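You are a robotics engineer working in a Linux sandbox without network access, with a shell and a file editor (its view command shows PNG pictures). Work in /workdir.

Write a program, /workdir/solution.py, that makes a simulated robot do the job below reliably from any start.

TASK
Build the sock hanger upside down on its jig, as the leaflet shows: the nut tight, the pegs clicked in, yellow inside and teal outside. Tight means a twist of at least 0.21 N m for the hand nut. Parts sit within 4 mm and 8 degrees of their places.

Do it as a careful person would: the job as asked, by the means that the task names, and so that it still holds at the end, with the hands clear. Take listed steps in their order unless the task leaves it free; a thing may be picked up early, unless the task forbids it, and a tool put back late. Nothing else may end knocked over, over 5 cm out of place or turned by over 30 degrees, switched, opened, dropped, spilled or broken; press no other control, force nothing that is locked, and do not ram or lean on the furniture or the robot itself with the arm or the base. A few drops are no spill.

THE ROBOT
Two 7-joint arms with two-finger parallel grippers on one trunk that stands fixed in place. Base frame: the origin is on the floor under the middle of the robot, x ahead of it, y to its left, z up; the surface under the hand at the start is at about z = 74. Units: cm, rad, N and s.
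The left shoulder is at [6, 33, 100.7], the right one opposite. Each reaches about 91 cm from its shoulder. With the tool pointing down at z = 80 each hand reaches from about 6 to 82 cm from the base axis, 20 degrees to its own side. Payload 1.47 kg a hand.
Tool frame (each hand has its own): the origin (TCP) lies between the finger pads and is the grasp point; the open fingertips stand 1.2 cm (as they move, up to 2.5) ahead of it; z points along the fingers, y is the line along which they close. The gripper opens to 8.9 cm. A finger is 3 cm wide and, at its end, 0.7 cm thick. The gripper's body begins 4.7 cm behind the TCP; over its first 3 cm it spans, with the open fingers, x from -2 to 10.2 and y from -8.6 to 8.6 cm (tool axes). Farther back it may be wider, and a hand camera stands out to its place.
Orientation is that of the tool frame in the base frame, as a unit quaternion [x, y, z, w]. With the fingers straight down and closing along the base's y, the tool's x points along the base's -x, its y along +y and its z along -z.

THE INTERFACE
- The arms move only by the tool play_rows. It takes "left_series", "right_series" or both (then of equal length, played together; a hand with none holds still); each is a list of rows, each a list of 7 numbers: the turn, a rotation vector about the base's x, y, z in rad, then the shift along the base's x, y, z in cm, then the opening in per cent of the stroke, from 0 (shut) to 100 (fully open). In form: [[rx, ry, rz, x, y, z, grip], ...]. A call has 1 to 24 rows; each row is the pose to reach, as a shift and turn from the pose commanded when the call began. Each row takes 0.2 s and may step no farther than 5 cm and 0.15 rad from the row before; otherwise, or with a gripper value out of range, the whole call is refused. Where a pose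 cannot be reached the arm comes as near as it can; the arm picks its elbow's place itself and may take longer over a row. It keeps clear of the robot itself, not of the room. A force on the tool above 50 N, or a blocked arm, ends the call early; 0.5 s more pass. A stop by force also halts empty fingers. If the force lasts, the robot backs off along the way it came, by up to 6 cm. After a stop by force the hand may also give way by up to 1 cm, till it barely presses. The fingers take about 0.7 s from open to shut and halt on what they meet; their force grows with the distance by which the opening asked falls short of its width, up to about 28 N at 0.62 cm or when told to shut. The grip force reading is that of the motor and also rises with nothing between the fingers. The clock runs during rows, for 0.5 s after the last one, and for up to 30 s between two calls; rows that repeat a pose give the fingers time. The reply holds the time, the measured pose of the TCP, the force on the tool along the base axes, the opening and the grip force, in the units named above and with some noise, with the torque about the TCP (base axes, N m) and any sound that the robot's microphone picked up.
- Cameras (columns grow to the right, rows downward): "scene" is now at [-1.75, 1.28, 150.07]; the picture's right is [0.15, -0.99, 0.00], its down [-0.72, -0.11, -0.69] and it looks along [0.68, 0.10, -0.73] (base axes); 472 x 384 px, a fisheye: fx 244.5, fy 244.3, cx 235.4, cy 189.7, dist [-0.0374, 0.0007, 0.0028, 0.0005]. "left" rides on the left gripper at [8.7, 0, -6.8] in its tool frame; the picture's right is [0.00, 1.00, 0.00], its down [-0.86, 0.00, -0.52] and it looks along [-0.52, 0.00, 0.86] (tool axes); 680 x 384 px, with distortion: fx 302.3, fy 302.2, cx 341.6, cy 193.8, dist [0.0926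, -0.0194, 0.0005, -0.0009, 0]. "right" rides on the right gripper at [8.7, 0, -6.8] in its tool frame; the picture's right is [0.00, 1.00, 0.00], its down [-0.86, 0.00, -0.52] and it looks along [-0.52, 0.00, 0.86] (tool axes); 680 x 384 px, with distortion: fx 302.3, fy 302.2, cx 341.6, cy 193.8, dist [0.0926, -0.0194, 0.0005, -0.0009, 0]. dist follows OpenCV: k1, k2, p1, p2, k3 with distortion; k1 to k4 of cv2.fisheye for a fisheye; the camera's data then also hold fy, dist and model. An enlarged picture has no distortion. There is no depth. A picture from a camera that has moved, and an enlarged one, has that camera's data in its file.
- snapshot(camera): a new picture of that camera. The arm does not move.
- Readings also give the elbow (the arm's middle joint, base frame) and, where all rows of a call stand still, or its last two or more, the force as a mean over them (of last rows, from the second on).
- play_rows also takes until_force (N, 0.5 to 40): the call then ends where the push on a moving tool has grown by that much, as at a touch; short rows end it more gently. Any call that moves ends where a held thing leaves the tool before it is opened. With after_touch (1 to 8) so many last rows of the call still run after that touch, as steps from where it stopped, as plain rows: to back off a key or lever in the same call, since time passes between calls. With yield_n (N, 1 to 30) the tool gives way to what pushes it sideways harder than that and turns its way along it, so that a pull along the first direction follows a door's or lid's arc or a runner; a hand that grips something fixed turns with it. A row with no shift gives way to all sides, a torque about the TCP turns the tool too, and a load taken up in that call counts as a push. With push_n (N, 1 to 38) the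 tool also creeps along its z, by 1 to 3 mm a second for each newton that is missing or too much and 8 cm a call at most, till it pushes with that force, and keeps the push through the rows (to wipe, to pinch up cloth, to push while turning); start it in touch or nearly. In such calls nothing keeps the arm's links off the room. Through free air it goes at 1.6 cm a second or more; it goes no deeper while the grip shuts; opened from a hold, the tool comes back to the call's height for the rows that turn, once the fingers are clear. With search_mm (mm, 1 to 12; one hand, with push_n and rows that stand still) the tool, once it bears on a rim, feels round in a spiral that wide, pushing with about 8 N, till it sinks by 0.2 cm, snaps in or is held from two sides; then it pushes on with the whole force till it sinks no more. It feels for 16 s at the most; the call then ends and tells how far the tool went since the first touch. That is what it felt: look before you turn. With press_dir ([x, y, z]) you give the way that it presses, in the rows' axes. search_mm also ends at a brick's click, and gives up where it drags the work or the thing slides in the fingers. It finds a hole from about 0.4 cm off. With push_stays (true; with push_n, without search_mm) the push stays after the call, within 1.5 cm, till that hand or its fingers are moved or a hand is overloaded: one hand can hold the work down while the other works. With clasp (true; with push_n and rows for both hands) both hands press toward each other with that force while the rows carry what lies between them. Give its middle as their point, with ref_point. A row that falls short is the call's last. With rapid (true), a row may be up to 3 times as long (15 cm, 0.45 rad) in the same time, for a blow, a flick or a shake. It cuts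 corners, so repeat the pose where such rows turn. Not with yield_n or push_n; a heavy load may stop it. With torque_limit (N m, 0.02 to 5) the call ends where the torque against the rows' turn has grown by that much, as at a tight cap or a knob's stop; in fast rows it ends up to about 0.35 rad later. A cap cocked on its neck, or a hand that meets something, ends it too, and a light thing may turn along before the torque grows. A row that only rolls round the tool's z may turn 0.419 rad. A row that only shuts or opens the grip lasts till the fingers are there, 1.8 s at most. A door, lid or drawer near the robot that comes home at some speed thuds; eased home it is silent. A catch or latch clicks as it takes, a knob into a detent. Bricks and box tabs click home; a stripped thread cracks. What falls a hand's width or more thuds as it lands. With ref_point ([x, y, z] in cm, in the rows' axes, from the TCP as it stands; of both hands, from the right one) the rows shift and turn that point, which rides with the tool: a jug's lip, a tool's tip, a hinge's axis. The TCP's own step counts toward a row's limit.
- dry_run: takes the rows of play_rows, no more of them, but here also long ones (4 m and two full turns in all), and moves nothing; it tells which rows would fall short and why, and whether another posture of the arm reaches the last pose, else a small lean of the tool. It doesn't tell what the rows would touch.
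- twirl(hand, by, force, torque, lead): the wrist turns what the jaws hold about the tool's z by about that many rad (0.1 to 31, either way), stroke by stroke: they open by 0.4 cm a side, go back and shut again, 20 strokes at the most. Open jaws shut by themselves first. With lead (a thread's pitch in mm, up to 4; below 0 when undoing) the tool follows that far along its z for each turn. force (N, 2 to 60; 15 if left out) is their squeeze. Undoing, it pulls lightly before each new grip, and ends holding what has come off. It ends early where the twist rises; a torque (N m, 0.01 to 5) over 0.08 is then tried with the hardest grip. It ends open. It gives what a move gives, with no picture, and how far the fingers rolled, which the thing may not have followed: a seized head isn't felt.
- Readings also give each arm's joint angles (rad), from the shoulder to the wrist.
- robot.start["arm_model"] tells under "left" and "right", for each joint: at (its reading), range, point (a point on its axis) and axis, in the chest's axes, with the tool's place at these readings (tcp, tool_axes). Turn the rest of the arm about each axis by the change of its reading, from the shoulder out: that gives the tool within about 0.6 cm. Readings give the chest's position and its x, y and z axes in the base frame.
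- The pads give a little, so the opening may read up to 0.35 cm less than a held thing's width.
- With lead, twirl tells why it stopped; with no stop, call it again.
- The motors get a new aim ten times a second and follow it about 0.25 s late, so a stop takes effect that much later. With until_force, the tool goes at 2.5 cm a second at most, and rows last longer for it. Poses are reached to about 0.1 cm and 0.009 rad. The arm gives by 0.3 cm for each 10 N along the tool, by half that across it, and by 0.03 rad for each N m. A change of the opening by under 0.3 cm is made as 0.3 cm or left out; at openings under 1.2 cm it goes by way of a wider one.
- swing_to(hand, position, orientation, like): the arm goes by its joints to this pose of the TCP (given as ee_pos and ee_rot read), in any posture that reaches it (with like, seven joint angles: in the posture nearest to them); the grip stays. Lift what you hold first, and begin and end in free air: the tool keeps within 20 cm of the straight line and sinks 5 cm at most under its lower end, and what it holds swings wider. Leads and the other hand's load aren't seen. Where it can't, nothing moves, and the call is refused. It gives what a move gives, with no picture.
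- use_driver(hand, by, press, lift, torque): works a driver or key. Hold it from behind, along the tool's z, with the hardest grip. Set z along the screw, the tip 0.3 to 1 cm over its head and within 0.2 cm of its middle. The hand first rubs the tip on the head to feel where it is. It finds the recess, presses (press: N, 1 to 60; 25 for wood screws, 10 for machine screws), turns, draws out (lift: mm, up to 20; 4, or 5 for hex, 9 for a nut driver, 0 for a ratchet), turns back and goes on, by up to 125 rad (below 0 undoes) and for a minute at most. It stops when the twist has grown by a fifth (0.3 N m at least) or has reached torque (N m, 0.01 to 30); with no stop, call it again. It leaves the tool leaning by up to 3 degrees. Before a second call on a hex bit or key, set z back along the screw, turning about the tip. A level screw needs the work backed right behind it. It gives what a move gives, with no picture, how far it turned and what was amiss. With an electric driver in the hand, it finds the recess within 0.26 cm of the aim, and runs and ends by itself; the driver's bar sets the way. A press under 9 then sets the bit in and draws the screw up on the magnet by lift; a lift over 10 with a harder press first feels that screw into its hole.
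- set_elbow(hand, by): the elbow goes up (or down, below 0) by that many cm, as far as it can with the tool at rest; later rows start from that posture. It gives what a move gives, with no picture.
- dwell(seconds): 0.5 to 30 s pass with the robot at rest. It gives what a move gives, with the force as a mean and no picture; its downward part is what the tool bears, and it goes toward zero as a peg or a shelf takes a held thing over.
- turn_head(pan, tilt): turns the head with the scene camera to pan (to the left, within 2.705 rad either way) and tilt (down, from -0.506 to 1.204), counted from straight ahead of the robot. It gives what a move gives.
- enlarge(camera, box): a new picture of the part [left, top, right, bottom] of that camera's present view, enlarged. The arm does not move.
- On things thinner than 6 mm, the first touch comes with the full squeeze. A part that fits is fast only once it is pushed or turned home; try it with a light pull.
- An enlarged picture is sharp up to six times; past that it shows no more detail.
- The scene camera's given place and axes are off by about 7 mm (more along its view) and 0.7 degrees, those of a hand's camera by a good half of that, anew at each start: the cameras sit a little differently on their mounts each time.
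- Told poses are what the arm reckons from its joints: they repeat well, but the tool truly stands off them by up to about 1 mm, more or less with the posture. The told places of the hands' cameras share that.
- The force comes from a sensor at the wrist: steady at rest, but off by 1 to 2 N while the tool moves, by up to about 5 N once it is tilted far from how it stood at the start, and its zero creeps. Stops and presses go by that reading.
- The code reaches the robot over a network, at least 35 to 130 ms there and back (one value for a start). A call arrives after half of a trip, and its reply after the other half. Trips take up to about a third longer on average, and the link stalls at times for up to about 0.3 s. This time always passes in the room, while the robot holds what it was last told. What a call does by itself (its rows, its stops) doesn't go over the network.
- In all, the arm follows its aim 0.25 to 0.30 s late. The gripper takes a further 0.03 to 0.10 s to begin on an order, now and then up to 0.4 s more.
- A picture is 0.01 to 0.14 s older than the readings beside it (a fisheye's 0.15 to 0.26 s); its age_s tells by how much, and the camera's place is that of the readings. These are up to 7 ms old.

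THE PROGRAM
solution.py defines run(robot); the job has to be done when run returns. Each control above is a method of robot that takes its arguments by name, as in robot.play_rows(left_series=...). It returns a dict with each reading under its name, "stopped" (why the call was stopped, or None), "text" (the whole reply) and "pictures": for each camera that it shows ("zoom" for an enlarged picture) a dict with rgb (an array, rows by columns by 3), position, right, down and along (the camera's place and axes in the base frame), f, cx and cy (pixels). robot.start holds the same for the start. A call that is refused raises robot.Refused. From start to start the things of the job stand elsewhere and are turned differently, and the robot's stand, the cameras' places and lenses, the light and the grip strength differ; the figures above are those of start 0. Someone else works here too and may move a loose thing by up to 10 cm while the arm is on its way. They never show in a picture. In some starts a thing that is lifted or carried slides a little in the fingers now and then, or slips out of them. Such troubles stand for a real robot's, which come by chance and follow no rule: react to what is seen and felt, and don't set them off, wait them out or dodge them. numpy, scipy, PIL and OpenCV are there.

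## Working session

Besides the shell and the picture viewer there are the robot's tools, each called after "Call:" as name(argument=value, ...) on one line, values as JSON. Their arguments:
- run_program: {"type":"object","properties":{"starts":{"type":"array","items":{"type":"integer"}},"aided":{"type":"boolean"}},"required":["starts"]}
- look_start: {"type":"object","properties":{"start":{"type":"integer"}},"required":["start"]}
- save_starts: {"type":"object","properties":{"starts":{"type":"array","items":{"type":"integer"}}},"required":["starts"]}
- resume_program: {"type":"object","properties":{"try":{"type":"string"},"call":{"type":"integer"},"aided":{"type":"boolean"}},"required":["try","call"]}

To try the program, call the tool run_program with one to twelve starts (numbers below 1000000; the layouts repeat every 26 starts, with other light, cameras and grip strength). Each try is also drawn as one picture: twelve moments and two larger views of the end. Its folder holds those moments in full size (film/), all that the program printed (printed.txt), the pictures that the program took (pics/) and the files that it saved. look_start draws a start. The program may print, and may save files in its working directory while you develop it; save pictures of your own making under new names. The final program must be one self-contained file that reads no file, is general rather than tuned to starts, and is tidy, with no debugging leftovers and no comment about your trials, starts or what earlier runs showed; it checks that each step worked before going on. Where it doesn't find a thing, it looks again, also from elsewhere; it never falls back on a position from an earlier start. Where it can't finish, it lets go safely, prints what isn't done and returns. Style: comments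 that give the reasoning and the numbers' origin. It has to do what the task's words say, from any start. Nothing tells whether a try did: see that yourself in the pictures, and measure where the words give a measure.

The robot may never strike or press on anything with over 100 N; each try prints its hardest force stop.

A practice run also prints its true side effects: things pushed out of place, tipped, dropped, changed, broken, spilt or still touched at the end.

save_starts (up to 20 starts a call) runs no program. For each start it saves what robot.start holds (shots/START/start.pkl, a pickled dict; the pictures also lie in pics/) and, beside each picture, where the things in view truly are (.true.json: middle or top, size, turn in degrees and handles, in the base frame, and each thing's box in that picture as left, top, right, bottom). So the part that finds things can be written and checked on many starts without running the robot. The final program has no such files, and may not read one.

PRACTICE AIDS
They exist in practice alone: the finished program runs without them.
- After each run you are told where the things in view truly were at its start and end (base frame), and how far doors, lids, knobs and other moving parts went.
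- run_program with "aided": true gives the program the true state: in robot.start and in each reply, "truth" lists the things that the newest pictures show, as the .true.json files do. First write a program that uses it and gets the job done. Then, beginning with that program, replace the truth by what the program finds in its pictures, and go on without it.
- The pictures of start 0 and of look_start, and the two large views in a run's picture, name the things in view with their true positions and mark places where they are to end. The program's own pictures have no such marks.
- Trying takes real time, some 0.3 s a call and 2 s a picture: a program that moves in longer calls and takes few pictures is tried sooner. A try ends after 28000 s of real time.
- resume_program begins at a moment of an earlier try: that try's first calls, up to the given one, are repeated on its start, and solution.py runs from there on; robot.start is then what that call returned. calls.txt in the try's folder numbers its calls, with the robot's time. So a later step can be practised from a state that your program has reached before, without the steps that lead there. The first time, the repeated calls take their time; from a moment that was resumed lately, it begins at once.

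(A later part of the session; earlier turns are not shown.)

```bash
cd /workdir && cat src/c_hand.py src/d_parts.py
```

```text
# ---------------------------------------------------------------- what the hand must keep clear of
def beyond(over):
    """The gap to a solid from how far points lie beyond its faces; as in all solids' gap, each point is a column."""
    return np.sqrt(np.square(np.maximum(over, 0)).sum(0)) + np.minimum(over.max(0), 0)


class Box:
    def __init__(self, pose, low, high):
        self.pose = pose @ shift(*np.add(low, high) / 2)
        self.half = np.subtract(high, low) / 2
        self.middle, self.extent = self.pose[:3, 3], abs(self.pose[:3, :3]) @ self.half

    def gap(self, points):
        return beyond(abs(self.pose[:3, :3].T @ (points - self.middle[:, None])) - self.half[:, None])


class Easel(Box):
    """The leaflet: a box with its front cut back along the printed face."""

    def __init__(self, pose):
        super().__init__(pose, (0, -LEAFLET_WIDTH / 2, 0), (LEAFLET_DEPTH, LEAFLET_WIDTH / 2, LEAFLET_HEIGHT))
        self.foot, self.normal = pose[:3, 3], pose[:3, :3] @ unit(np.array([-LEAFLET_HEIGHT, 0, LEAFLET_SETBACK]))

    def gap(self, points):
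        """It topples at a touch and its place is known less well than the jig's, so it counts 0.5 cm larger."""
        return np.maximum(super().gap(points), self.normal @ (points - self.foot[:, None])) - 0.5


class Drum:
    """An upright cylinder."""

    def __init__(self, centre, radius, low, high):
        self.middle, self.extent = np.array([centre[0], centre[1], (low + high) / 2]), np.array([radius, radius, (high - low) / 2])

    def gap(self, points):
        x, y, z = points - self.middle[:, None]
        return beyond(np.array([np.sqrt(x * x + y * y) - self.extent[0], abs(z) - self.extent[2]]))


def clearance(points, solids, most=5.0):
    """For each point, the gap to the nearest solid, or to the table, which fingertips may come 0.15 cm nearer to."""
    columns = points.reshape(-1, 3).T.copy()
    gap = np.minimum(columns[2] - TABLE + 0.15, most)
    middles, extents = np.reshape([(solid.middle, solid.extent + most + 0.5) for solid in solids], (-1, 2, 3)).swapaxes(0, 1)
    for k in np.flatnonzero(((middles - extents < columns.max(1)) & (middles + extents > columns.min(1))).all(1)):
        close = np.flatnonzero((abs(columns - middles[k, :, None]) < extents[k, :, None]).all(0))
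        gap[close] = np.minimum(gap[close], solids[k].gap(columns[:, close]))
    return gap.reshape(points.shape[:-1])


def tip_ahead(opening):
    """How far the fingertips stand ahead of the TCP: they swing on links 5.47 cm long, farthest out at 1.8 cm open."""
    return 2.52 - 5.47 + np.sqrt(5.47 ** 2 - (opening / 2 - 0.9) ** 2)


@functools.lru_cache(maxsize=None)
def hand_points(opening):
    """Points on the hand's skin in the tool frame, from its side views, and the gap that each has to keep."""
    side, tip = opening / 2, tip_ahead(opening)
    knuckle, elbow = (side + 1.75, tip - 4.6), (5.3 + 0.38 * opening, -4.1 - 0.035 * opening ** 2)
    finger = np.vstack([grid(np.linspace(-1.5, 1.5, 5), [side + 0.1, side + 0.78], [tip, tip - 1, tip - 2.5, tip - 4]),
                        grid([-0.9, 0, 0.9], [side + 1.35], [tip - 1, tip - 2.2, tip - 3.4])])
    link = np.vstack([line((x, *start), (x, *end)) for x in (-0.9, 0.9)
                      for start, end in ((knuckle, elbow), (elbow, (5.1, -9.0)))])
    body = [grid([-half, 0, half] if z > -5 else [-half, half], np.linspace(-5.15, 5.15, 8), [z])
            for z, half in ((-4.7, 2.1), (-6.2, 2.3), (-8, 2.6), (-10, 2.9), (-12.5, 3.3), (-15.5, 3.75))]
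    body += [grid([-1.5, 0, 1.5], [-5.15, 5.15], [-6.2, -8, -10, -12.5, -15.5]),
             grid([-5.5, -4.3], [-1.6, 0, 1.6], [-8, -10, -12])]                       # the box on the hand's back
    body += [line((start[0], y, start[1]), (end[0], y, end[1]), 1.3) for y in (-1.3, 0, 1.3)
             for start, end in (((7.3, -7.4), (9.5, -6.2)), ((9.5, -6.2), (11, -8.8)), ((3.6, -11.5), (7.3, -8.8)))]  # camera
    body += [radius * spokes(12) + [0, 0, z] for radius, z in ((5.4, -17), (6, -21), (7, -25), (7, -30))]   # wrist
    parts = [finger, finger * [1, -1, 1], link, link * [1, -1, 1], np.vstack(body)]
    return np.vstack(parts), np.concatenate([np.full(len(part), gap) for part, gap in zip(parts, (0.22, 0.22, 0.35, 0.35, 0.45))])


def finger_pieces(opening):
    """What the hand's camera sees of the fingers, as convex pieces in the tool frame, a little enlarged."""
    side, tip = opening / 2, tip_ahead(opening)
    pieces = [grid([-1.55, 1.55], [side - 0.08, side + 0.85], [tip + 0.1, tip - 5.0]),
              grid([-1.1, 1.1], [side, side + 1.45], [tip - 0.8, tip - 5.0]),
              np.vstack([grid([-1.2, 1.2], [side + 0.3, side + 2.4], [tip - 3.4]), grid([-1.2, 1.2], [side + 1.5, 5.9 + 0.38 * opening], [-5.5])])]
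    return pieces + [piece * [1, -1, 1] for piece in pieces]


# A wide open finger's outline: the pad's tip and far side, the finger's tip and back, and its rib; y counts from the pad.
FINGER_EDGES = [Edge.straight(np.multiply(start, [1, side, 1]), np.multiply(end, [1, side, 1]), np.multiply(outward, [1, side, 1]), (0.5, 0.5, 0.5), 0.12)
                .moved(shift(y=side * (STROKE - 0.01) / 2)) for side in (-1, 1) for start, end, outward in (
                    ((1.1, 0, 1.03), (-1.1, 0, 1.03), (0, 0, 1)), ((-1.45, 0, 0.5), (-1.45, 0, -2.2), (-1, 0, 0)),
                    ((1.5, 0.3, 1.02), (1.5, 0.6, 1.02), (0, 0, 1)), ((1.5, 0.76, 0.7), (1.5, 0.76, -0.6), (0, 1, 0)),
                    ((0.9, 1.3, -1.3), (0.9, 1.3, -2.3), (0, 1, 0)))]


# ---------------------------------------------------------------- a hand
class Hand:
    def __init__(self, robot, side):
        self.robot, self.side = robot, side
        self.sign = 1 if side == 'left' else -1
        self.shoulder = np.add(robot.start['chest position'], robot.start['arm_model'][side]['point'][1])
        self.mount, self.parked, self.sag = CAMERA_MOUNT, False, 0.0
        self.clicked = False
        self.take_up(None)
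        self.note(robot.start)
        self.opening = self.width                    # as asked for; width is as read

    def call(self, control, **arguments):
        try:
            return self.note(getattr(self.robot, control)(**arguments))
        except self.robot.Refused as refusal:
            raise Trouble(f'the robot refused a move: {refusal}') from refusal

    def note(self, reply):
        self.reply = reply
        self.pose = shift(*reply[self.side + '_ee_pos']) @ shift(z=-self.sag)
        self.pose[:3, :3] = Rotation.from_quat(reply[self.side + '_ee_rot']).as_matrix()
        self.width = reply[self.side + '_grip_width']
        self.joints = np.array(reply[self.side + '_joint angles'])
        self.force = np.array(reply.get(self.side + '_mean force', reply[self.side + '_contact_force']), float)
        self.twist = reply[self.side + '_ft_torque'][2]
        self.clicked |= 'snap' in str(reply.get('heard'))
        return reply

    def take_up(self, kind, held=None, span=0.0):
        """Notes what the fingers hold: its kind, its pose in the tool frame and its width between them."""
        self.kind, self.held, self.span = kind, held, span

    def correct_height(self, view, sag):
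        """The tool truly stands a millimetre or two off its told height; this takes in what a picture shows of that."""
        self.sag += sag
        for pose in (self.pose, view.pose, view.tool):
            pose[2, 3] -= sag

    # ---- reach
    def posture(self, poses):
        """For each tool pose, the span from the shoulder to the wrist, and the spin from where the last joint ends.

        That joint cannot turn the camera past the forearm; an elbow that leans moves that place by up to 0.4 rad.
        """
        axis = poses[..., :3, 2]
        back = self.shoulder - (poses[..., :3, 3] - WRIST_TO_TCP * axis)
        along = (back * axis).sum(-1)
        across = back - along[..., None] * axis
        spin = np.arctan2((np.cross(poses[..., :3, 0], unit(across)) * axis).sum(-1), (poses[..., :3, 0] * unit(across)).sum(-1))
        return np.hypot(np.linalg.norm(across, axis=-1) - WRIST_OFFSET, along), spin % (2 * np.pi)

    def bend(self, poses):
        """For each tool pose, how far the wrist bends down from the forearm's axis, with the elbow up.

        Near zero the fifth joint whirls round, and the wrist may come out of it flipped, with little reach left.
        """
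        axis = poses[..., :3, 2]
        wrist = poses[..., :3, 3] - WRIST_TO_TCP * axis - self.shoulder
        normal = unit(np.cross(UP, wrist))
        wrist = wrist + WRIST_OFFSET * np.cross(normal, axis)
        span = np.linalg.norm(wrist, axis=-1)
        sag = np.arccos(np.clip((FOREARM ** 2 + span ** 2 - UPPER_ARM ** 2) / (2 * FOREARM * span), -1, 1)) + FOREARM_SKEW
        return np.arctan2((np.cross(unit(wrist), axis) * normal).sum(-1), (unit(wrist) * axis).sum(-1)) - sag

    def stretch(self, poses):
        """For each tool pose, the cm by which the arm could still stretch or fold, or its wrist straighten; a rad counts 30 cm.

        The robot keeps the wrist about 25 cm off the other shoulder.
        """
        span = self.posture(poses)[0]
        apart = np.linalg.norm(poses[..., :3, 3] - WRIST_TO_TCP * poses[..., :3, 2] - self.shoulder * [1, -1, 1], axis=-1)
        return np.min([UPPER_ARM + FOREARM - span, span - 15.0, 30 * (self.bend(poses) - 0.05), apart - 25.0], 0)

    def slack(self, poses):
        """For each tool pose, the cm that the arm has to spare with its elbow up; below zero it is out of reach."""
        return np.minimum(self.stretch(poses), 30 * (np.pi - 0.5 - abs(self.posture(poses)[1] - np.pi)))

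    def room(self, poses, opening, solids):
        """For each tool pose, by how much the hand keeps more than its gaps, and the forearm 1 cm.

        The forearm is about 10 cm thick and, with the elbow up, stays above the line from the wrist to the shoulder.
        """
        points, gaps = hand_points(round(opening, 1))
        wrists = poses[:, :3, 3] - WRIST_TO_TCP * poses[:, :3, 2]
        forearm = wrists[:, None] + unit(self.shoulder - wrists)[:, None] * np.arange(4, 36, 2)[:, None]
        underside = (forearm[:, :, None] + np.vstack([-5 * UP, 4 * spokes(6) - 3 * UP])).reshape(len(poses), -1, 3)
        return np.minimum((clearance(carry(poses, points), solids) - gaps).min(-1), clearance(underside, solids).min(-1) - 1.0)

    def effort(self, start, end):
        """A cost for the time that it takes from poses to poses."""
        return 0.01 * np.linalg.norm(end[..., :3, 3] - start[..., :3, 3], axis=-1) + 0.12 * abs(self.posture(end)[1] - self.posture(start)[1])

    def coordinates(self, pose):
        """Range, bearing and height from the shoulder, the tool's lean, and its spin from the last joint's end."""
        x, y = pose[:2, 3] - self.shoulder[:2]
        bearing = np.arctan2(y, x)
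        normal = np.cross(-UP, pose[:3, 2])
        lean = unit(normal) * np.arccos(np.clip(-pose[2, 2], -1, 1))
        spin = heading(turn(*-lean) @ pose @ FINGERS_DOWN) - bearing
        return np.array([np.hypot(x, y), bearing, pose[2, 3], *lean[:2], nearest_turn(spin, self.posture(pose)[1])])

    def standing(self):
        """The coordinates as the tool stands; near the last joint's end only its reading tells on which side the spin is."""
        coordinates = self.coordinates(self.pose)
        return np.r_[coordinates[:5], nearest_turn(coordinates[5], np.pi + self.sign * self.joints[6])]

    def pose_at(self, coordinates):
        reach, bearing, z, lean_x, lean_y, spin = coordinates
        place = shift(*(self.shoulder[:2] + reach * np.array([np.cos(bearing), np.sin(bearing)])), z)
        return place @ turn(lean_x, lean_y) @ turn(z=spin + bearing) @ FINGERS_DOWN

    # ---- moves
    def rows(self, poses):
        return [[*map(float, turn_between(self.pose, pose)), *map(float, pose[:3, 3] - self.pose[:3, 3]),
                 float(np.clip(100 * self.opening / STROKE, 0, 100))] for pose in poses]

    def play(self, poses, **options):
        """Plays poses as rows, twenty to a call so that no call turns by half a turn; ends at the first stop."""
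        for first in range(0, len(poses), 20):
            if first and not near(self.pose, poses[first - 1], 0.9, 0.1):
                raise Trouble('a pose is out of reach')
            if self.call('play_rows', **{self.side + '_series': self.rows(poses[first:first + 20])}, **options)['stopped']:
                break
        return self.reply['stopped']

    def move(self, goal, step=2.0, rest=0, **options):
        """Goes in a straight line, step cm to a row."""
        twist, way = turn_between(self.pose, goal), goal[:3, 3] - self.pose[:3, 3]
        count = int(max(1, np.ceil(np.linalg.norm(way) / step), np.ceil(np.linalg.norm(twist) / 0.12)))
        poses = []
        for part in np.arange(1, count + 1) / count:
            poses.append(turn(*twist * part) @ self.pose)
            poses[-1][:3, 3] = self.pose[:3, 3] + way * part
        return self.play(poses + [goal] * rest, **options)

    def feel(self, goal, force, step=0.5):
        """Goes slowly, and stops where it meets something."""
        return self.move(goal, step, until_force=force)

    def grip(self, opening):
        self.opening = opening
        return self.play([self.pose] * 2)

    def above(self, pose):
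        return self.pose[2, 3] - pose[2, 3]

    def holds(self, width):
        """The pads give, so the opening may read 0.35 cm under a held thing's width."""
        return self.opening == 0 and width - 0.45 < self.width < width + 0.35

    def route(self, goal, solids):
        """The lowest way to a pose that the arm reaches and that keeps 1.5 cm more than the hand's gaps, else the best."""
        start, end = self.standing(), self.coordinates(goal)
        best = (-np.inf, None)
        for rise, draw in sorted(grid([0, 3, 6, 10, 14, 19, 25], [0, 3, 7, 12, 18]).tolist(), key=sum):
            corners = [start, start.copy(), end.copy(), end]
            for corner in corners[1:3]:
                corner[0] = min(corner[0], max(start[0], end[0], 55.0) - draw)
                corner[2] = max(corner[2], min(start[2], end[2]) + rise)
            poses = []
            for a, b in zip(corners, corners[1:]):
                length = np.hypot(np.hypot(b[0] - a[0], max(a[0], b[0]) * (b[1] - a[1])), b[2] - a[2])
                lean = max(np.hypot(*a[3:5]), np.hypot(*b[3:5]))                  # lean and spin add up more, the more it leans
                angle = np.linalg.norm([b[3] - a[3], b[4] - a[4], b[5] - a[5] + b[1] - a[1]]) * max(1, 0.85 + 0.3 * lean)
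                count = int(np.ceil(max(length / 4.0, angle / 0.125) - 0.01))
                poses += [self.pose_at(a + (b - a) * k / (2 * count)) for k in range(1, 2 * count + 1)]
            poses = np.array([self.pose] + poses)
            room, slack = self.room(poses, max(self.opening, self.width), solids), self.stretch(poses)
            if self.kind:
                room = np.minimum(room, clearance(carry(poses @ self.held, self.kind.skin), solids).min(1) - 0.2)
            # Near its two ends the way need only be as free as those are.
            ends = [np.linalg.norm(poses[:, :3, 3] - poses[k, :3, 3], axis=1) for k in (0, -1)]
            need = np.minimum(1.5, np.minimum(room[0] + 0.1 * ends[0], room[-1] + 0.1 * ends[1]) - 0.05)
            merit = min((room - need).min(), slack.min() - min(0.5, slack[0], slack[-1]) + 0.1)
            if merit >= 0:
                return list(poses[2::2])
            if (room >= np.minimum(need, 0)).all() and merit > best[0]:
                best = merit, list(poses[2::2])
        if best[0] < -1.5:
            raise Trouble('no free way')
        return best[1]

    def travel(self, goal, solids):
        """The repeated last row lets the arm come to rest before a picture is taken."""
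        stopped = self.play(self.route(goal, solids) + [goal])
        if not stopped:
            self.raise_elbow()
        if not stopped and not near(self.pose, goal, 0.3, 0.03):
            stopped = self.move(goal, rest=1)
        if stopped or distance(self.pose, goal) > 0.6:
            raise Trouble(stopped or 'a pose is out of reach')

    def raise_elbow(self):
        """The arm lets its elbow drift to the side, which costs reach and shifts the last joint's end."""
        wrist = self.pose[:3, 3] - WRIST_TO_TCP * self.pose[:3, 2]
        if abs((self.reply[self.side + '_elbow'] - self.shoulder) @ unit(np.cross(UP, wrist - self.shoulder))) > 9:
            self.call('set_elbow', hand=self.side, by=20)

    @property
    def flipped(self):
        return self.joints[5] < -0.3 or abs(self.joints[4]) > 2.2

    @property
    def wound_up(self):
        """Whether the shoulder's first and third joints have turned against each other, toward their ends."""
        return abs(self.joints[2]) > 1.5

    def unwind(self, pose):
        """Only at the parking place, since the tool may swing 20 cm wide; the angles are those of a flat posture there."""
        like = [-1.0, -0.5, 0.0, 2.27, 0.0, 1.4, float(self.sign * (self.posture(pose)[1] - np.pi))]
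        with contextlib.suppress(Trouble):
            self.call('swing_to', hand=self.side, position=pose[:3, 3].tolist(),
                      orientation=Rotation.from_matrix(pose[:3, :3]).as_quat().tolist(), like=like)

    # ---- pictures
    def look(self):
        return View(self.robot.snapshot(camera=self.side)['pictures'][self.side], self.pose, self.mount, self.width)

    def calibrate(self):
        """Finds how the camera truly sits on the hand, by the dark outline of the wide open fingers; gives the view, or None."""
        picture = self.robot.snapshot(camera=self.side)['pictures'][self.side]
        view = View(picture)
        view.pose = CAMERA_MOUNT
        # The mounts are said to be off by about 0.4 cm, more along the view, and 0.4 degrees.
        seen, shares = fit([view], lambda view, pose: FINGER_EDGES, np.eye(4), [0.25, 0.25, 0.45, 0.005, 0.005, 0.005],
                           (1.0, 0.4, 0.15, 0.08), CAMERA_MOUNT)
        if shares.mean() < 0.7:
            return None
        self.mount = inverse(seen) @ CAMERA_MOUNT
        return View(picture, self.pose, self.mount, self.width)
# ---------------------------------------------------------------- the loose parts
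def barrel(radius, low, high, count=24):
    return np.vstack([radius * spokes(count) + z * UP for z in (low, high)])


def rounded_box(low, high, cut):
    corners, middle = grid(*zip(low, high)), np.add(low, high) / 2
    return np.vstack([corners - cut * np.sign(corners - middle) * (1 - axis) for axis in np.eye(3)])


def prism(*corners):
    """A piece of a peg, from its outline in x and z."""
    return np.array([(x, y, z) for x, z in corners for y in (-PEG_THICK / 2, PEG_THICK / 2)])


class Kind:
    """A part's shape and looks.

    pieces are convex, each given by its corners. Going outward over the part's outline the mix of red, green and blue
    rises. face is points that show its colour from any side. circles are the edges of holes and rings in its upper face.
    pinches are the ways to take it, each as the point between the pads, the line along which they close, the width,
    how far the tips reach below it, and a cost. lies are the turns in which it rests on a table.
    """

    def __init__(self, name, tint, mix, pieces, face, circles=(), pinches=(), lies=(np.eye(4),), spacing=0.2):
        self.name, self.tint, self.mix, self.pieces, self.face = name, tint, mix, pieces, face
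        self.circles, self.pinches, self.lies, self.spacing = list(circles), pinches, lies, spacing
        self.corners = np.vstack(pieces)
        self.low, self.high = self.corners.min(0), self.corners.max(0)
        self.middle = (self.low + self.high) / 2
        spine = np.eye(3)[np.argmax(self.high - self.low)] * np.max(self.high - self.low) / 2
        self.spine = line(self.middle - 0.9 * spine, self.middle + 0.9 * spine, 0.6)
        self.skin = np.vstack([self.corners, self.spine])

    def at(self, pose):
        return [carry(pose, piece) for piece in self.pieces]

    def outline(self, view, pose):
        eye = carry(inverse(pose), [view.eye])[0]
        axes = pose[:3, :3].T @ view.pose[:3, :3]
        points, along, inner = [], [], []
        for piece in self.pieces:
            local = (piece - eye) @ axes
            hull = piece[cv2.convexHull((local[:, :2] / np.maximum(local[:, 2:], 0.1)).astype(np.float32), returnPoints=False)[:, 0]]
            sides = np.roll(hull, -1, 0) - hull
            reach = np.r_[0, np.cumsum(np.linalg.norm(sides, axis=1))]
            marks = np.arange(self.spacing / 2, reach[-1], self.spacing)
            which = np.searchsorted(reach, marks) - 1
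            along.append(unit(sides[which]))
            points.append(hull[which] + along[-1] * (marks - reach[which])[:, None])
            inner.append(points[-1] - piece.mean(0))
        points, along, inner = np.vstack(points), np.vstack(along), np.vstack(inner)
        outward = unit(np.cross(along, points - eye))
        outward *= np.sign((outward * inner).sum(1))[:, None]
        beyond = points + outward * 2.5 * np.linalg.norm(points - eye, axis=1)[:, None] / view.focal[0]
        return Edge(points, along, outward, self.mix).only(view.read(view.cover(self.at(pose)), carry(pose, beyond)) < 0.5)

    def edges(self, view, pose):
        facing = unit(view.eye - carry(pose, [self.middle])[0]) @ pose[:3, 2] > 0.3
        return [self.outline(view, pose)] + (self.circles if facing else [])

    def nearest_lie(self, pose):
        return max(self.lies, key=lambda lie: lie[2, :3] @ pose[2, :3])

    def resting(self, point, turned, level):
        """The pose, turned so, with its middle over the point and its lowest corner on the level."""
        pose = turned @ shift(*-self.middle)
        return shift(point[0], point[1], level - carry(pose, self.corners)[:, 2].min()) @ pose


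X, Y = np.eye(3)[:2]
RINGS = {'yellow': Edge.circle((SOCKET['yellow'], 0, 0), RING_RADIUS, (0, 0, 1), 24),
         'teal': Edge.circle((SOCKET['teal'], 0, 0), RING_RADIUS, (1, 0, 0), 24)}
# A bar is best held just outside the hub's ribs: near the hole, so that a push on the pin has little leverage on the grip.
BAR = Kind('bar', None, (-0.7, 0, -0.7), [rounded_box((BAR_FROM, -BAR_WIDTH / 2, -BAR_HEIGHT), (BAR_TO, BAR_WIDTH / 2, 0), 0.12)],
           line(X, 11 * X), [Edge.circle((0, 0, 0), PIN_HOLE_RADIUS, (1, 0, 0), 24), *RINGS.values()],
           [((x, 0, -BAR_HEIGHT / 2), axis, width, 0.4, 0.12 * abs(x - 4.5))
            for x in np.arange(0.5, 13) for axis, width in ((Y, BAR_WIDTH), (UP, BAR_HEIGHT))],
           [turn(x=quarter * np.pi / 2) for quarter in range(4)], spacing=0.5)
DISC = Kind('disc', 'blue', (0.7, 0, -0.7),
            [barrel(DISC_RADIUS, -DISC_HEIGHT, DISC_PLATE - DISC_HEIGHT, 48), barrel(BOSS_RADIUS, -DISC_HEIGHT, 0)],
            barrel(3.6, -1.3, -1.2, 12), [Edge.circle((0, 0, 0), DISC_BORE, (0, 0, 1), 24)],
            [((0, 0, -0.7), axis, 2 * BOSS_RADIUS, 0.3, 0) for axis in spokes(24)[:12]], spacing=0.4)
NUT = Kind('nut', 'red', (-0.7, 0.7, 0), [barrel(NUT_RADIUS, -NUT_HEIGHT, 0)],
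           barrel(1.1, -0.7, 0, 12), [Edge.circle((0, 0, 0), NUT_BORE, (1, 0, 0), 24)],
           [((0, 0, -NUT_HEIGHT / 2), axis, NUT_WIDTH, 0.4, 0) for axis in spokes(24)[:12]])
# Plug, collar, rod, the two levers, and the jaws with their nearly parallel waist.
PEG_PIECES = [barrel(0.275, 0, PEG_PLUG, 12), barrel(0.55, PEG_PLUG, 1.3, 16), barrel(0.18, 1.3, 4.4, 8),
              *[prism((side * 0.92, 1.78), (side * 0.7, 1.75), (side * 0.28, 4.45), (side * 0.61, 4.45)) for side in (-1, 1)],
              prism((-0.61, 4.4), (-0.57, 6.0), (-0.3, PEG_HEIGHT), (0.3, PEG_HEIGHT), (0.57, 6.0), (0.61, 4.4))]
# A peg is held by its jaws; only to fetch a dropped one also by their edges, by the levers, or end to end.
PEG_PINCHES = [((0, 0, 5.6), Y, PEG_THICK, 1.0, 0), ((0, 0, 4.9), Y, PEG_THICK, 1.0, 1.5)] + [
    (z * UP, axis, width, bite, cost + 1 - bite) for bite in (1.0, 0.3) for z, axis, width, cost in (
        (5.6, Y, PEG_THICK, 6), (5.6, X, 1.2, 6), (3.0, Y, PEG_THICK, 7), (1.8, X, 1.84, 8), (PEG_HEIGHT / 2, UP, PEG_HEIGHT, 8))]
PEG_LIES = [turn(x=side * np.pi / 2) for side in (-1, 1)] + [turn(y=side * (np.pi / 2 + 0.08)) for side in (-1, 1)]     # flat, and on a lever
PEGS = {tint: Kind(tint + ' peg', tint, mix, PEG_PIECES, line(2.2 * UP, 6.8 * UP, 0.3), (), PEG_PINCHES, PEG_LIES)
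        for tint, mix in (('yellow', (-0.4, 0, 1)), ('teal', (1, -0.6, 0)))}
# The rack's frame: origin in the middle of its board, at the height of the pegs' tips.
BOARD = Kind('rack', 'wood', (-2.0, 2.0, 0), [grid([-0.5, 0.5], [-0.5, 0.5], [0, 1]) * RACK_SIZE + (TABLE - PEG_IN_RACK) * UP], None, spacing=0.5)


class Part:
    """A part and where it is; range is how far the camera was that saw it there."""

    def __init__(self, kind, pose, range=0.0):
        self.kind, self.pose, self.range = kind, pose, range

    @property
    def middle(self):
        return carry(self.pose, [self.kind.middle])[0]

    @property
    def upright(self):
        return self.pose[2, 2] > 0.9

    def pieces(self):
        return self.kind.at(self.pose)

    def solids(self):
        if self.kind in (DISC, NUT) and self.upright:
            return [Drum(piece.mean(0), np.ptp(piece[:, 0]) / 2, piece[:, 2].min(), piece[:, 2].max()) for piece in self.pieces()]
        return [Box(self.pose, self.kind.low, self.kind.high)]
```

```bash
cd /workdir && sed -n 1,330p src/i_job.py
```

```text
# ---------------------------------------------------------------- turning the nut
TIGHT, TIGHT_ENOUGH = 0.29, 0.25                     # N m; 0.21 is asked for, and the reading scatters by about 0.02
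THREAD_PITCH, NUT_RUN = 0.2, 37.7                    # the nut runs down 1.2 cm of thread, six turns
FIRST_SPIN, LAST_SPIN = 5.4, 0.9                     # between these the last joint turns freely


class Wrench:
    """A hand that turns the nut stroke by stroke, following the thread."""

    def __init__(self, hand):
        self.hand = hand
        self.axis = shift(*(hand.pose @ hand.held)[:2, 3], hand.pose[2, 3])

    def roll(self, to, step, lead, **options):
        """Rolls the tool to a spin, going down by lead for each turn; gives how far it turned."""
        hand, start = self.hand, self.hand.posture(self.hand.pose)[1]
        angles = np.linspace(0, start - to, int(np.ceil(abs(start - to) / step)) + 1)[1:]
        hand.play([hand.pose @ shift(z=lead * angle / (2 * np.pi)) @ turn(z=angle) for angle in angles], **options)
        angle = start - hand.posture(hand.pose)[1]
        self.axis[2, 3] -= lead * angle / (2 * np.pi)
        return angle

    def regrip(self, spin):
        """Takes the nut anew at this spin, upright over the stud; gives the torque's zero."""
        hand = self.hand
        hand.grip(NUT_WIDTH + 1.0)
        self.roll(spin, 0.39, 0)
        hand.move(self.axis @ turn(z=heading(hand.pose @ FINGERS_DOWN)) @ FINGERS_DOWN)
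        zero = hand.twist
        hand.grip(0)
        if not hand.holds(NUT_WIDTH - 0.1):
            raise Trouble('the nut is not on the stud')
        return zero

    def twist_to(self, torque):
        """The seated nut takes about 1.5 N m for each rad, but the pads may roll over a lobe before they bite again.

        Gives the highest twist; gives up if the nut turns on without that rise.
        """
        hand, zero, peak = self.hand, self.regrip(FIRST_SPIN), 0.0
        for step in range(40):
            hand.play([hand.pose @ turn(z=np.clip((torque + 0.02 - peak) / 1.5, 0.035, 0.08))] * 3)
            peak = max(peak, hand.twist - zero)
            print(' twist', hand.twist - zero, zero, round(hand.posture(hand.pose)[1], 3), hand.reply.get('heard'))  # DEBUG
            if peak >= torque or step > 4 and peak < 0.06:
                break
        return peak

    def tighten(self):
        """Runs the nut down and tightens it by the wrist's torque reading; one that binds early, or never, comes off again."""
        hand, turned = self.hand, 0.0
        for _ in range(20):
            # A stop takes effect 0.3 s late, so the last turns are slow.
            self.regrip(FIRST_SPIN)
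            turned += self.roll(LAST_SPIN, 0.39 if turned < NUT_RUN - 11 else 0.14, THREAD_PITCH, torque_limit=0.08)
            print(' stroke %.1f z %.2f' % (turned, hand.pose[2, 3]), hand.force, hand.reply[hand.side + '_ft_torque'], hand.width, round(hand.joints[6], 2), (hand.reply['stopped'] or '')[28:70])  # DEBUG
            seated = turned > NUT_RUN - 8
            twist = self.twist_to(TIGHT if seated else 0.15) if hand.reply['stopped'] else 0.0
            if seated and twist >= TIGHT_ENOUGH:
                hand.grip(NUT_WIDTH + 1.2)
                return
            if not seated and twist >= 0.15:
                break
        self.take_off(min(turned, NUT_RUN), 'the nut did not run down the thread')

    def take_off(self, turned, why):
        """Undoes these rad and a turn more, till the nut follows a light pull; the job goes on from there as from a trouble."""
        hand = self.hand
        for _ in range(4):
            turned += 2 * np.pi
            while turned > 0:
                self.regrip(LAST_SPIN)
                turned += min(self.roll(FIRST_SPIN, 0.39, THREAD_PITCH * (turned > 2 * np.pi)), -1.0)
            start, turned = hand.pose, 0.0
            if not hand.feel(shift(z=HOVER[NUT]) @ start, 2):
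                raise Trouble(why)
            print(' nut stuck %.2f' % hand.above(start))  # DEBUG
            hand.move(start, step=0.3)
        hand.grip(NUT_WIDTH + 1.2)
        hand.take_up(None)
        hand.move(shift(z=6) @ hand.pose)
        raise DeadEnd('the nut is stuck on the stud')


# ---------------------------------------------------------------- the job
CLICK_LIMIT = 46                                     # N; push fits take up to 45, and at 50 the arm stops and backs off
TRIES, TROUBLES = 60, 16                             # parts taken and troubles met before the job is given up
# Where to set a plug on, along the pads and across them; the socket's chamfer draws it in from 0.2 cm off.
PECKS = np.array([(0, 0), (0.22, 0), (-0.22, 0), (0, 0.22), (0, -0.22), (0.3, 0.22), (-0.3, -0.22), (0.3, -0.22), (-0.3, 0.22), (0.48, 0), (-0.48, 0)])
# Where to look for parts, from the jig's middle: on both sides, behind it, before it, and farther out.
LOOKOUTS = [(3, 28), (3, -28), (20, 0), (-17, 0), (21, 27), (21, -27), (-10, 44), (-10, -44), (12, 48), (12, -48), (36, 34), (36, -34), (0, 0)]
LOOKOUTS += [tuple(far * ray[:2]) for far, count in ((19, 8), (9, 3), (36, 10)) for ray in spokes(count) if far * ray[0] > -22]      # once more, from elsewhere


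class Job:
    def __init__(self, robot):
        self.robot = robot
        self.hands = [Hand(robot, 'right'), Hand(robot, 'left')]
        self.bench = None
        self.shunned = []                            # tool poses at which a grasp has failed
        self.last_eye = np.zeros(3)

    def other(self, hand):
        return next(other for other in self.hands if other is not hand)

    # ---- getting about
    def park(self, hand, solids=()):
        """Takes a hand out to its own side, above everything, clear of the other hand and of the head's view."""
        if hand.parked:
            return
        pose = hand.pose_at([33, hand.sign * 1.0, 105, 0, 0, np.clip(hand.standing()[5], 1.2, 5.0)])
        try:
            hand.travel(pose, [*(self.bench.solids() if self.bench else []), *solids])
        except Trouble:
            if distance(hand.pose, pose) > 12:       # an ill posture falls short even here, and is mended by the swing
                raise
        hand.parked = True
        if hand.flipped or abs(hand.joints[2]) > 0.7 or not near(hand.pose, pose, 1, 0.1):
            hand.unwind(pose)

    def go(self, hand, pose):
        self.park(self.other(hand))
        if hand.flipped or hand.wound_up and not hand.kind:
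            self.park(hand)
        hand.parked = False
        hand.travel(pose, self.bench.solids())

    def reaches(self, hand, pose):
        """Goes to a pose for which others could stand in, and tells whether that worked."""
        try:
            self.go(hand, pose)
        except Trouble as trouble:
            print('No picture from there:', trouble)
            return False
        return True

    def look_at(self, points, far=34, screens=()):
        """A picture of these points, with what it shows taken in; None if no hand gets there."""
        hand, pose = vantage(self.bench, self.hands, points, far, [*self.bench.furniture(), *screens], self.last_eye)
        if hand is None:
            return None
        hand.opening, self.last_eye = 3.0, (pose @ hand.mount)[:3, 3]
        if not self.reaches(hand, pose):
            return None
        view = hand.look()
        self.bench.scan(view)
        return view

    def look_round(self, point):
        return self.look_at(np.r_[point[:2], TABLE] + np.vstack([radius * spokes(8) for radius in (3, 7, 11)]))

    def study(self, part):
        """Looks closely at a loose part; a dropped peg's height and tilt only show from two sides."""
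        screens = [solid for other in self.bench.racked() + self.bench.fitted() if distance(other.pose, part.pose) > 1 for solid in other.solids()]
        for _ in range(1 + (part.kind in PEGS.values())):
            self.look_at(carry(part.pose, part.kind.face), 22, screens)

    def search(self, found):
        """Follows the traces of what is missing, and looks at one stretch of the table after another, till found() holds."""
        bench, visited = self.bench, []
        lookouts = [bench.jig[:2, 3] + offset for offset in LOOKOUTS]
        while not found() and lookouts:
            point = bench.traces.pop()[:2] if bench.traces else lookouts.pop(0)
            if all(np.linalg.norm(point - other) > 3 for other in visited):
                visited.append(point)
                bench.upset |= len(visited) > 12     # what has not shown up by now does not lie as it did
                self.look_round(point)
        return bool(found())

    def inspect(self, step):
        """Looks over the hanger from above, and closer where that leaves a doubt; frees the seats that plainly have no part.

        Till the step of the pegs it is the bars that may have come off; after that the nut holds them.
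        """
        bench, kinds = self.bench, PEGS.values() if step in PEGS.values() else [BAR]
        if bench.filled[DISC]:                       # all six went under it, and on a tilted hub some may only have seemed to be off
            bench.filled[BAR], bench.loose = set(range(6)), [part for part in bench.loose if part.kind is not BAR]
        doubts = [(kind, k) for kind in kinds for k in sorted(bench.filled[kind])]
        points, far = carry(bench.jig, 14 * spokes(12)), 40
        for _ in range(5):
            view = self.look_at(points, far)
            if view:
                bench.follow_hub(view)
                doubts = [doubt for doubt in doubts if not bench.confirm(view, *doubt)]
            print(' inspect', view is not None, [(kind.name, k) for kind, k in doubts], sorted(bench.filled[BAR]), round(np.degrees(heading(bench.hub)), 1), np.degrees(bench.swing).round(1))  # DEBUG
            if not doubts:
                break
            doubts = doubts[1:] + doubts[:1]
            points, far = carry(bench.seat(*doubts[0]), doubts[0][0].face), 26
        if bench.filled[DISC] and bench.lacking(BAR):
            bench.upset = True
            self.look_at(carry(bench.jig, 14 * spokes(12)), 34)          # for where that bar lies now

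    # ---- the first look
    def survey(self):
        for hand in self.hands:
            self.park(hand)
        self.bench = bench = Bench(*self.spot_jig())
        views = []
        for hand in self.hands:
            views += [self.measure_jig(hand), self.look_round(bench.jig[:2, 3] + [3, 28 * hand.sign])]
        leaflet, shares = fit([view.behind([carry(bench.jig, barrel(JIG_RADIUS + 0.5, -JIG_THICK, 0, 48))]) for view in views if view],
                              leaflet_edges, bench.leaflet, [1.0, 1.0, 0, 0, 0, 0.04], (2.0, 0.8, 0.3))
        print('leaflet', (inverse(bench.leaflet) @ leaflet)[:2, 3].round(2), leaflet[:2, 3].round(1), round(np.degrees(heading(leaflet)), 1), shares.round(2))  # DEBUG
        if shares.max() > 0.5:
            bench.leaflet = leaflet
        if not self.search(lambda: not bench.rack_lost):
            raise Trouble('the rack of pegs is nowhere to be seen')

    def spot_jig(self):
        """The hub and the leaflet as the head's camera sees them, with the head turned elsewhere if need be."""
        for aim in (None, (0.0, 0.8), (0.45, 0.8), (-0.45, 0.8), (0.0, 1.05), (0.0, 0.6)):
            if aim:
                self.robot.turn_head(pan=aim[0], tilt=aim[1])
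            view = View(self.robot.snapshot(camera='scene')['pictures']['scene'])
            centre = spot_hub(view)
            leaflet = None if centre is None else spot_leaflet(view, centre)
            if leaflet is not None:
                return centre, leaflet
        raise Trouble('the jig and the leaflet are nowhere to be seen')

    def measure_jig(self, hand):
        """Looks down on the hub, with the bright plate behind the fingers: for this hand's camera, the jig's place and the pins."""
        bench = self.bench
        reach, bearing, z = hand.coordinates(bench.jig)[:3]
        hand.opening = STROKE
        for spin in sorted((1.0, 2.0, 3.1, 4.2, 5.2), key=lambda spin: abs(spin - hand.standing()[5])):
            poses = [hand.pose_at([reach, bearing, z, lean * np.sin(bearing), -lean * np.cos(bearing), spin]) @ shift(z=-back)
                     for lean in (0, 0.15, 0.3, 0.45, 0.6) for back in (11, 15)]
            free = [pose for pose in poses if hand.slack(pose) > 1 and hand.room(pose[None], STROKE, bench.solids())[0] > 3]
            view = hand.calibrate() if free and self.reaches(hand, free[0]) else None
            if view is None:
                continue
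            jig, shares = fit([view], rims, bench.jig, [2, 2, 0.15, 0, 0, 0], (2.0, 0.8, 0.3, 0.12))
            print('jig', hand.side, jig[:3, 3].round(2), shares.round(2))  # DEBUG
            if shares.min() > 0.4:
                hand.correct_height(view, jig[2, 3] - JIG_TOP)
                centre = np.r_[jig[:2, 3], JIG_TOP]
                bench.leaflet = shift(*centre - bench.jig[:3, 3]) @ bench.leaflet        # the head's camera errs alike for both
                bench.jig = shift(*centre)
                bench.hub = bench.jig @ turn(z=hub_heading(view, centre))
                print('heading', round(np.degrees(heading(bench.hub)), 1), (inverse(CAMERA_MOUNT) @ hand.mount)[:3, 3].round(2))  # DEBUG
                return view
        raise Trouble(f'the {hand.side} hand gets no clear view of the hub')

    # ---- taking a part
    def plan(self, kind):
        """Parts on the jig go first, since they are in the way. Where no grasp fits, a closer look may show room, or a drag make it."""
        bench = self.bench
        if kind is DISC and bench.filled[DISC]:
            return plan_lift(bench, self.hands, self.shunned)
        for attempt in range(8):
            if not self.search(lambda: bench.supply(kind)):
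                raise Stuck(f'no {kind.name} is to be seen')
            parts = [part for part in bench.supply(kind) if part.middle[2] > JIG_TOP and attempt < 4] or bench.supply(kind)
            plan = plan_next(bench, self.hands, parts, self.shunned)
            if plan:
                return plan
            part = parts[attempt // 2 % len(parts)]
            self.study(self.drag(part) if attempt and part in bench.loose else part)
        raise Stuck(f'no {kind.name} can be reached')

    def drag(self, part):
        """Draws a part into the open with the shut fingertips, whose pads grip better than the table; gives it as it should then lie."""
        plan = plan_drag(self.bench, self.hands, part, self.shunned)
        if plan is None:
            return part
        hand, tool, way = plan
        print('drag', part.kind.name, hand.side, part.middle.round(1), way.round(1), 'lean %.2f' % np.arccos(-tool[2, 2].clip(-1, 1)))  # DEBUG
        self.shunned.append(tool)                    # if the part is still there afterwards, this was no way to move it
        hand.opening = 0
        self.go(hand, tool @ shift(z=-APPROACH))
        hand.move(tool @ shift(z=-1.5), step=1.0)
        hand.feel(tool, 2, step=0.4) or hand.feel(shift(z=-0.7) @ tool, 2, step=0.25)
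        hand.move(shift(*way) @ hand.pose, step=0.5, push_n=2.5, press_dir=[0, 0, -1])
        hand.move(shift(z=3) @ hand.pose)
        self.bench.take(part)
        self.bench.traces.append(part.middle + way)
        return Part(part.kind, shift(*way) @ part.pose)

    def approach(self, kind):
        """Brings a hand to just before a part and gives the plan; the last look is from there, since a part may be moved."""
        bench, looked = self.bench, None
        for looks in itertools.count():
            plan = self.plan(kind)
            hand, ready = plan.hand, plan.grasp.tool @ shift(z=-APPROACH)
            if hand is looked and near(hand.pose, ready, 1.6, 0.2) and not hand.parked:
                return plan
            hand.opening = plan.grasp.opening
            self.shunned.append(plan.grasp.tool)
            self.go(hand, ready)
            self.shunned.pop()
            if looks == 5:
                return plan                          # the views disagree, so the fingers have to tell
            bench.scan(hand.look())
            looked = hand
            if all(np.linalg.norm(other.middle - plan.part.middle) > 2 for other in bench.supply(kind)):
                bench.traces.append(plan.part.middle)

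    def pick(self, kind):
        """Takes a part of this kind; gives the hand, and where the part is to go."""
        bench, plan = self.bench, self.approach(kind)
        hand, part, grasp = plan[:3]
        ready = grasp.tool @ shift(z=-APPROACH)
        print('pick', kind.name, hand.side, part.middle.round(2), round(np.degrees(heading(part.pose)), 1), 'lean %.2f open %.1f cost %.1f' % (np.arccos(-grasp.tool[2, 2].clip(-1, 1)), grasp.opening, grasp.cost), 'seat', plan.target.seat, 't', hand.reply['t'])  # DEBUG
        self.shunned.append(grasp.tool)
        if abs(hand.opening - grasp.opening) > 0.05 or not near(hand.pose, ready, 0.25, 0.03):
            hand.opening = grasp.opening
            hand.move(ready, step=1.0)
        fault = self.seize(hand, plan)
        if fault:
            if hand.holds(grasp.width):
                hand.feel(grasp.tool, 5)
            hand.take_up(None)
            hand.grip(grasp.opening)
            hand.move(ready, rest=1)
            if kind in PEGS.values():                # it may lean in its hole, or have been knocked over
                bench.take(part)
            bench.scan(hand.look())
            bench.traces.append(part.middle)
            raise Trouble(f'the {kind.name} was not taken: {fault}')
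        self.shunned.pop()
        bench.take(part)
        return hand, plan.target

    @staticmethod
    def seize(hand, plan):
        """Goes down on the part, closes the fingers and draws it out; gives what went wrong, if anything."""
```

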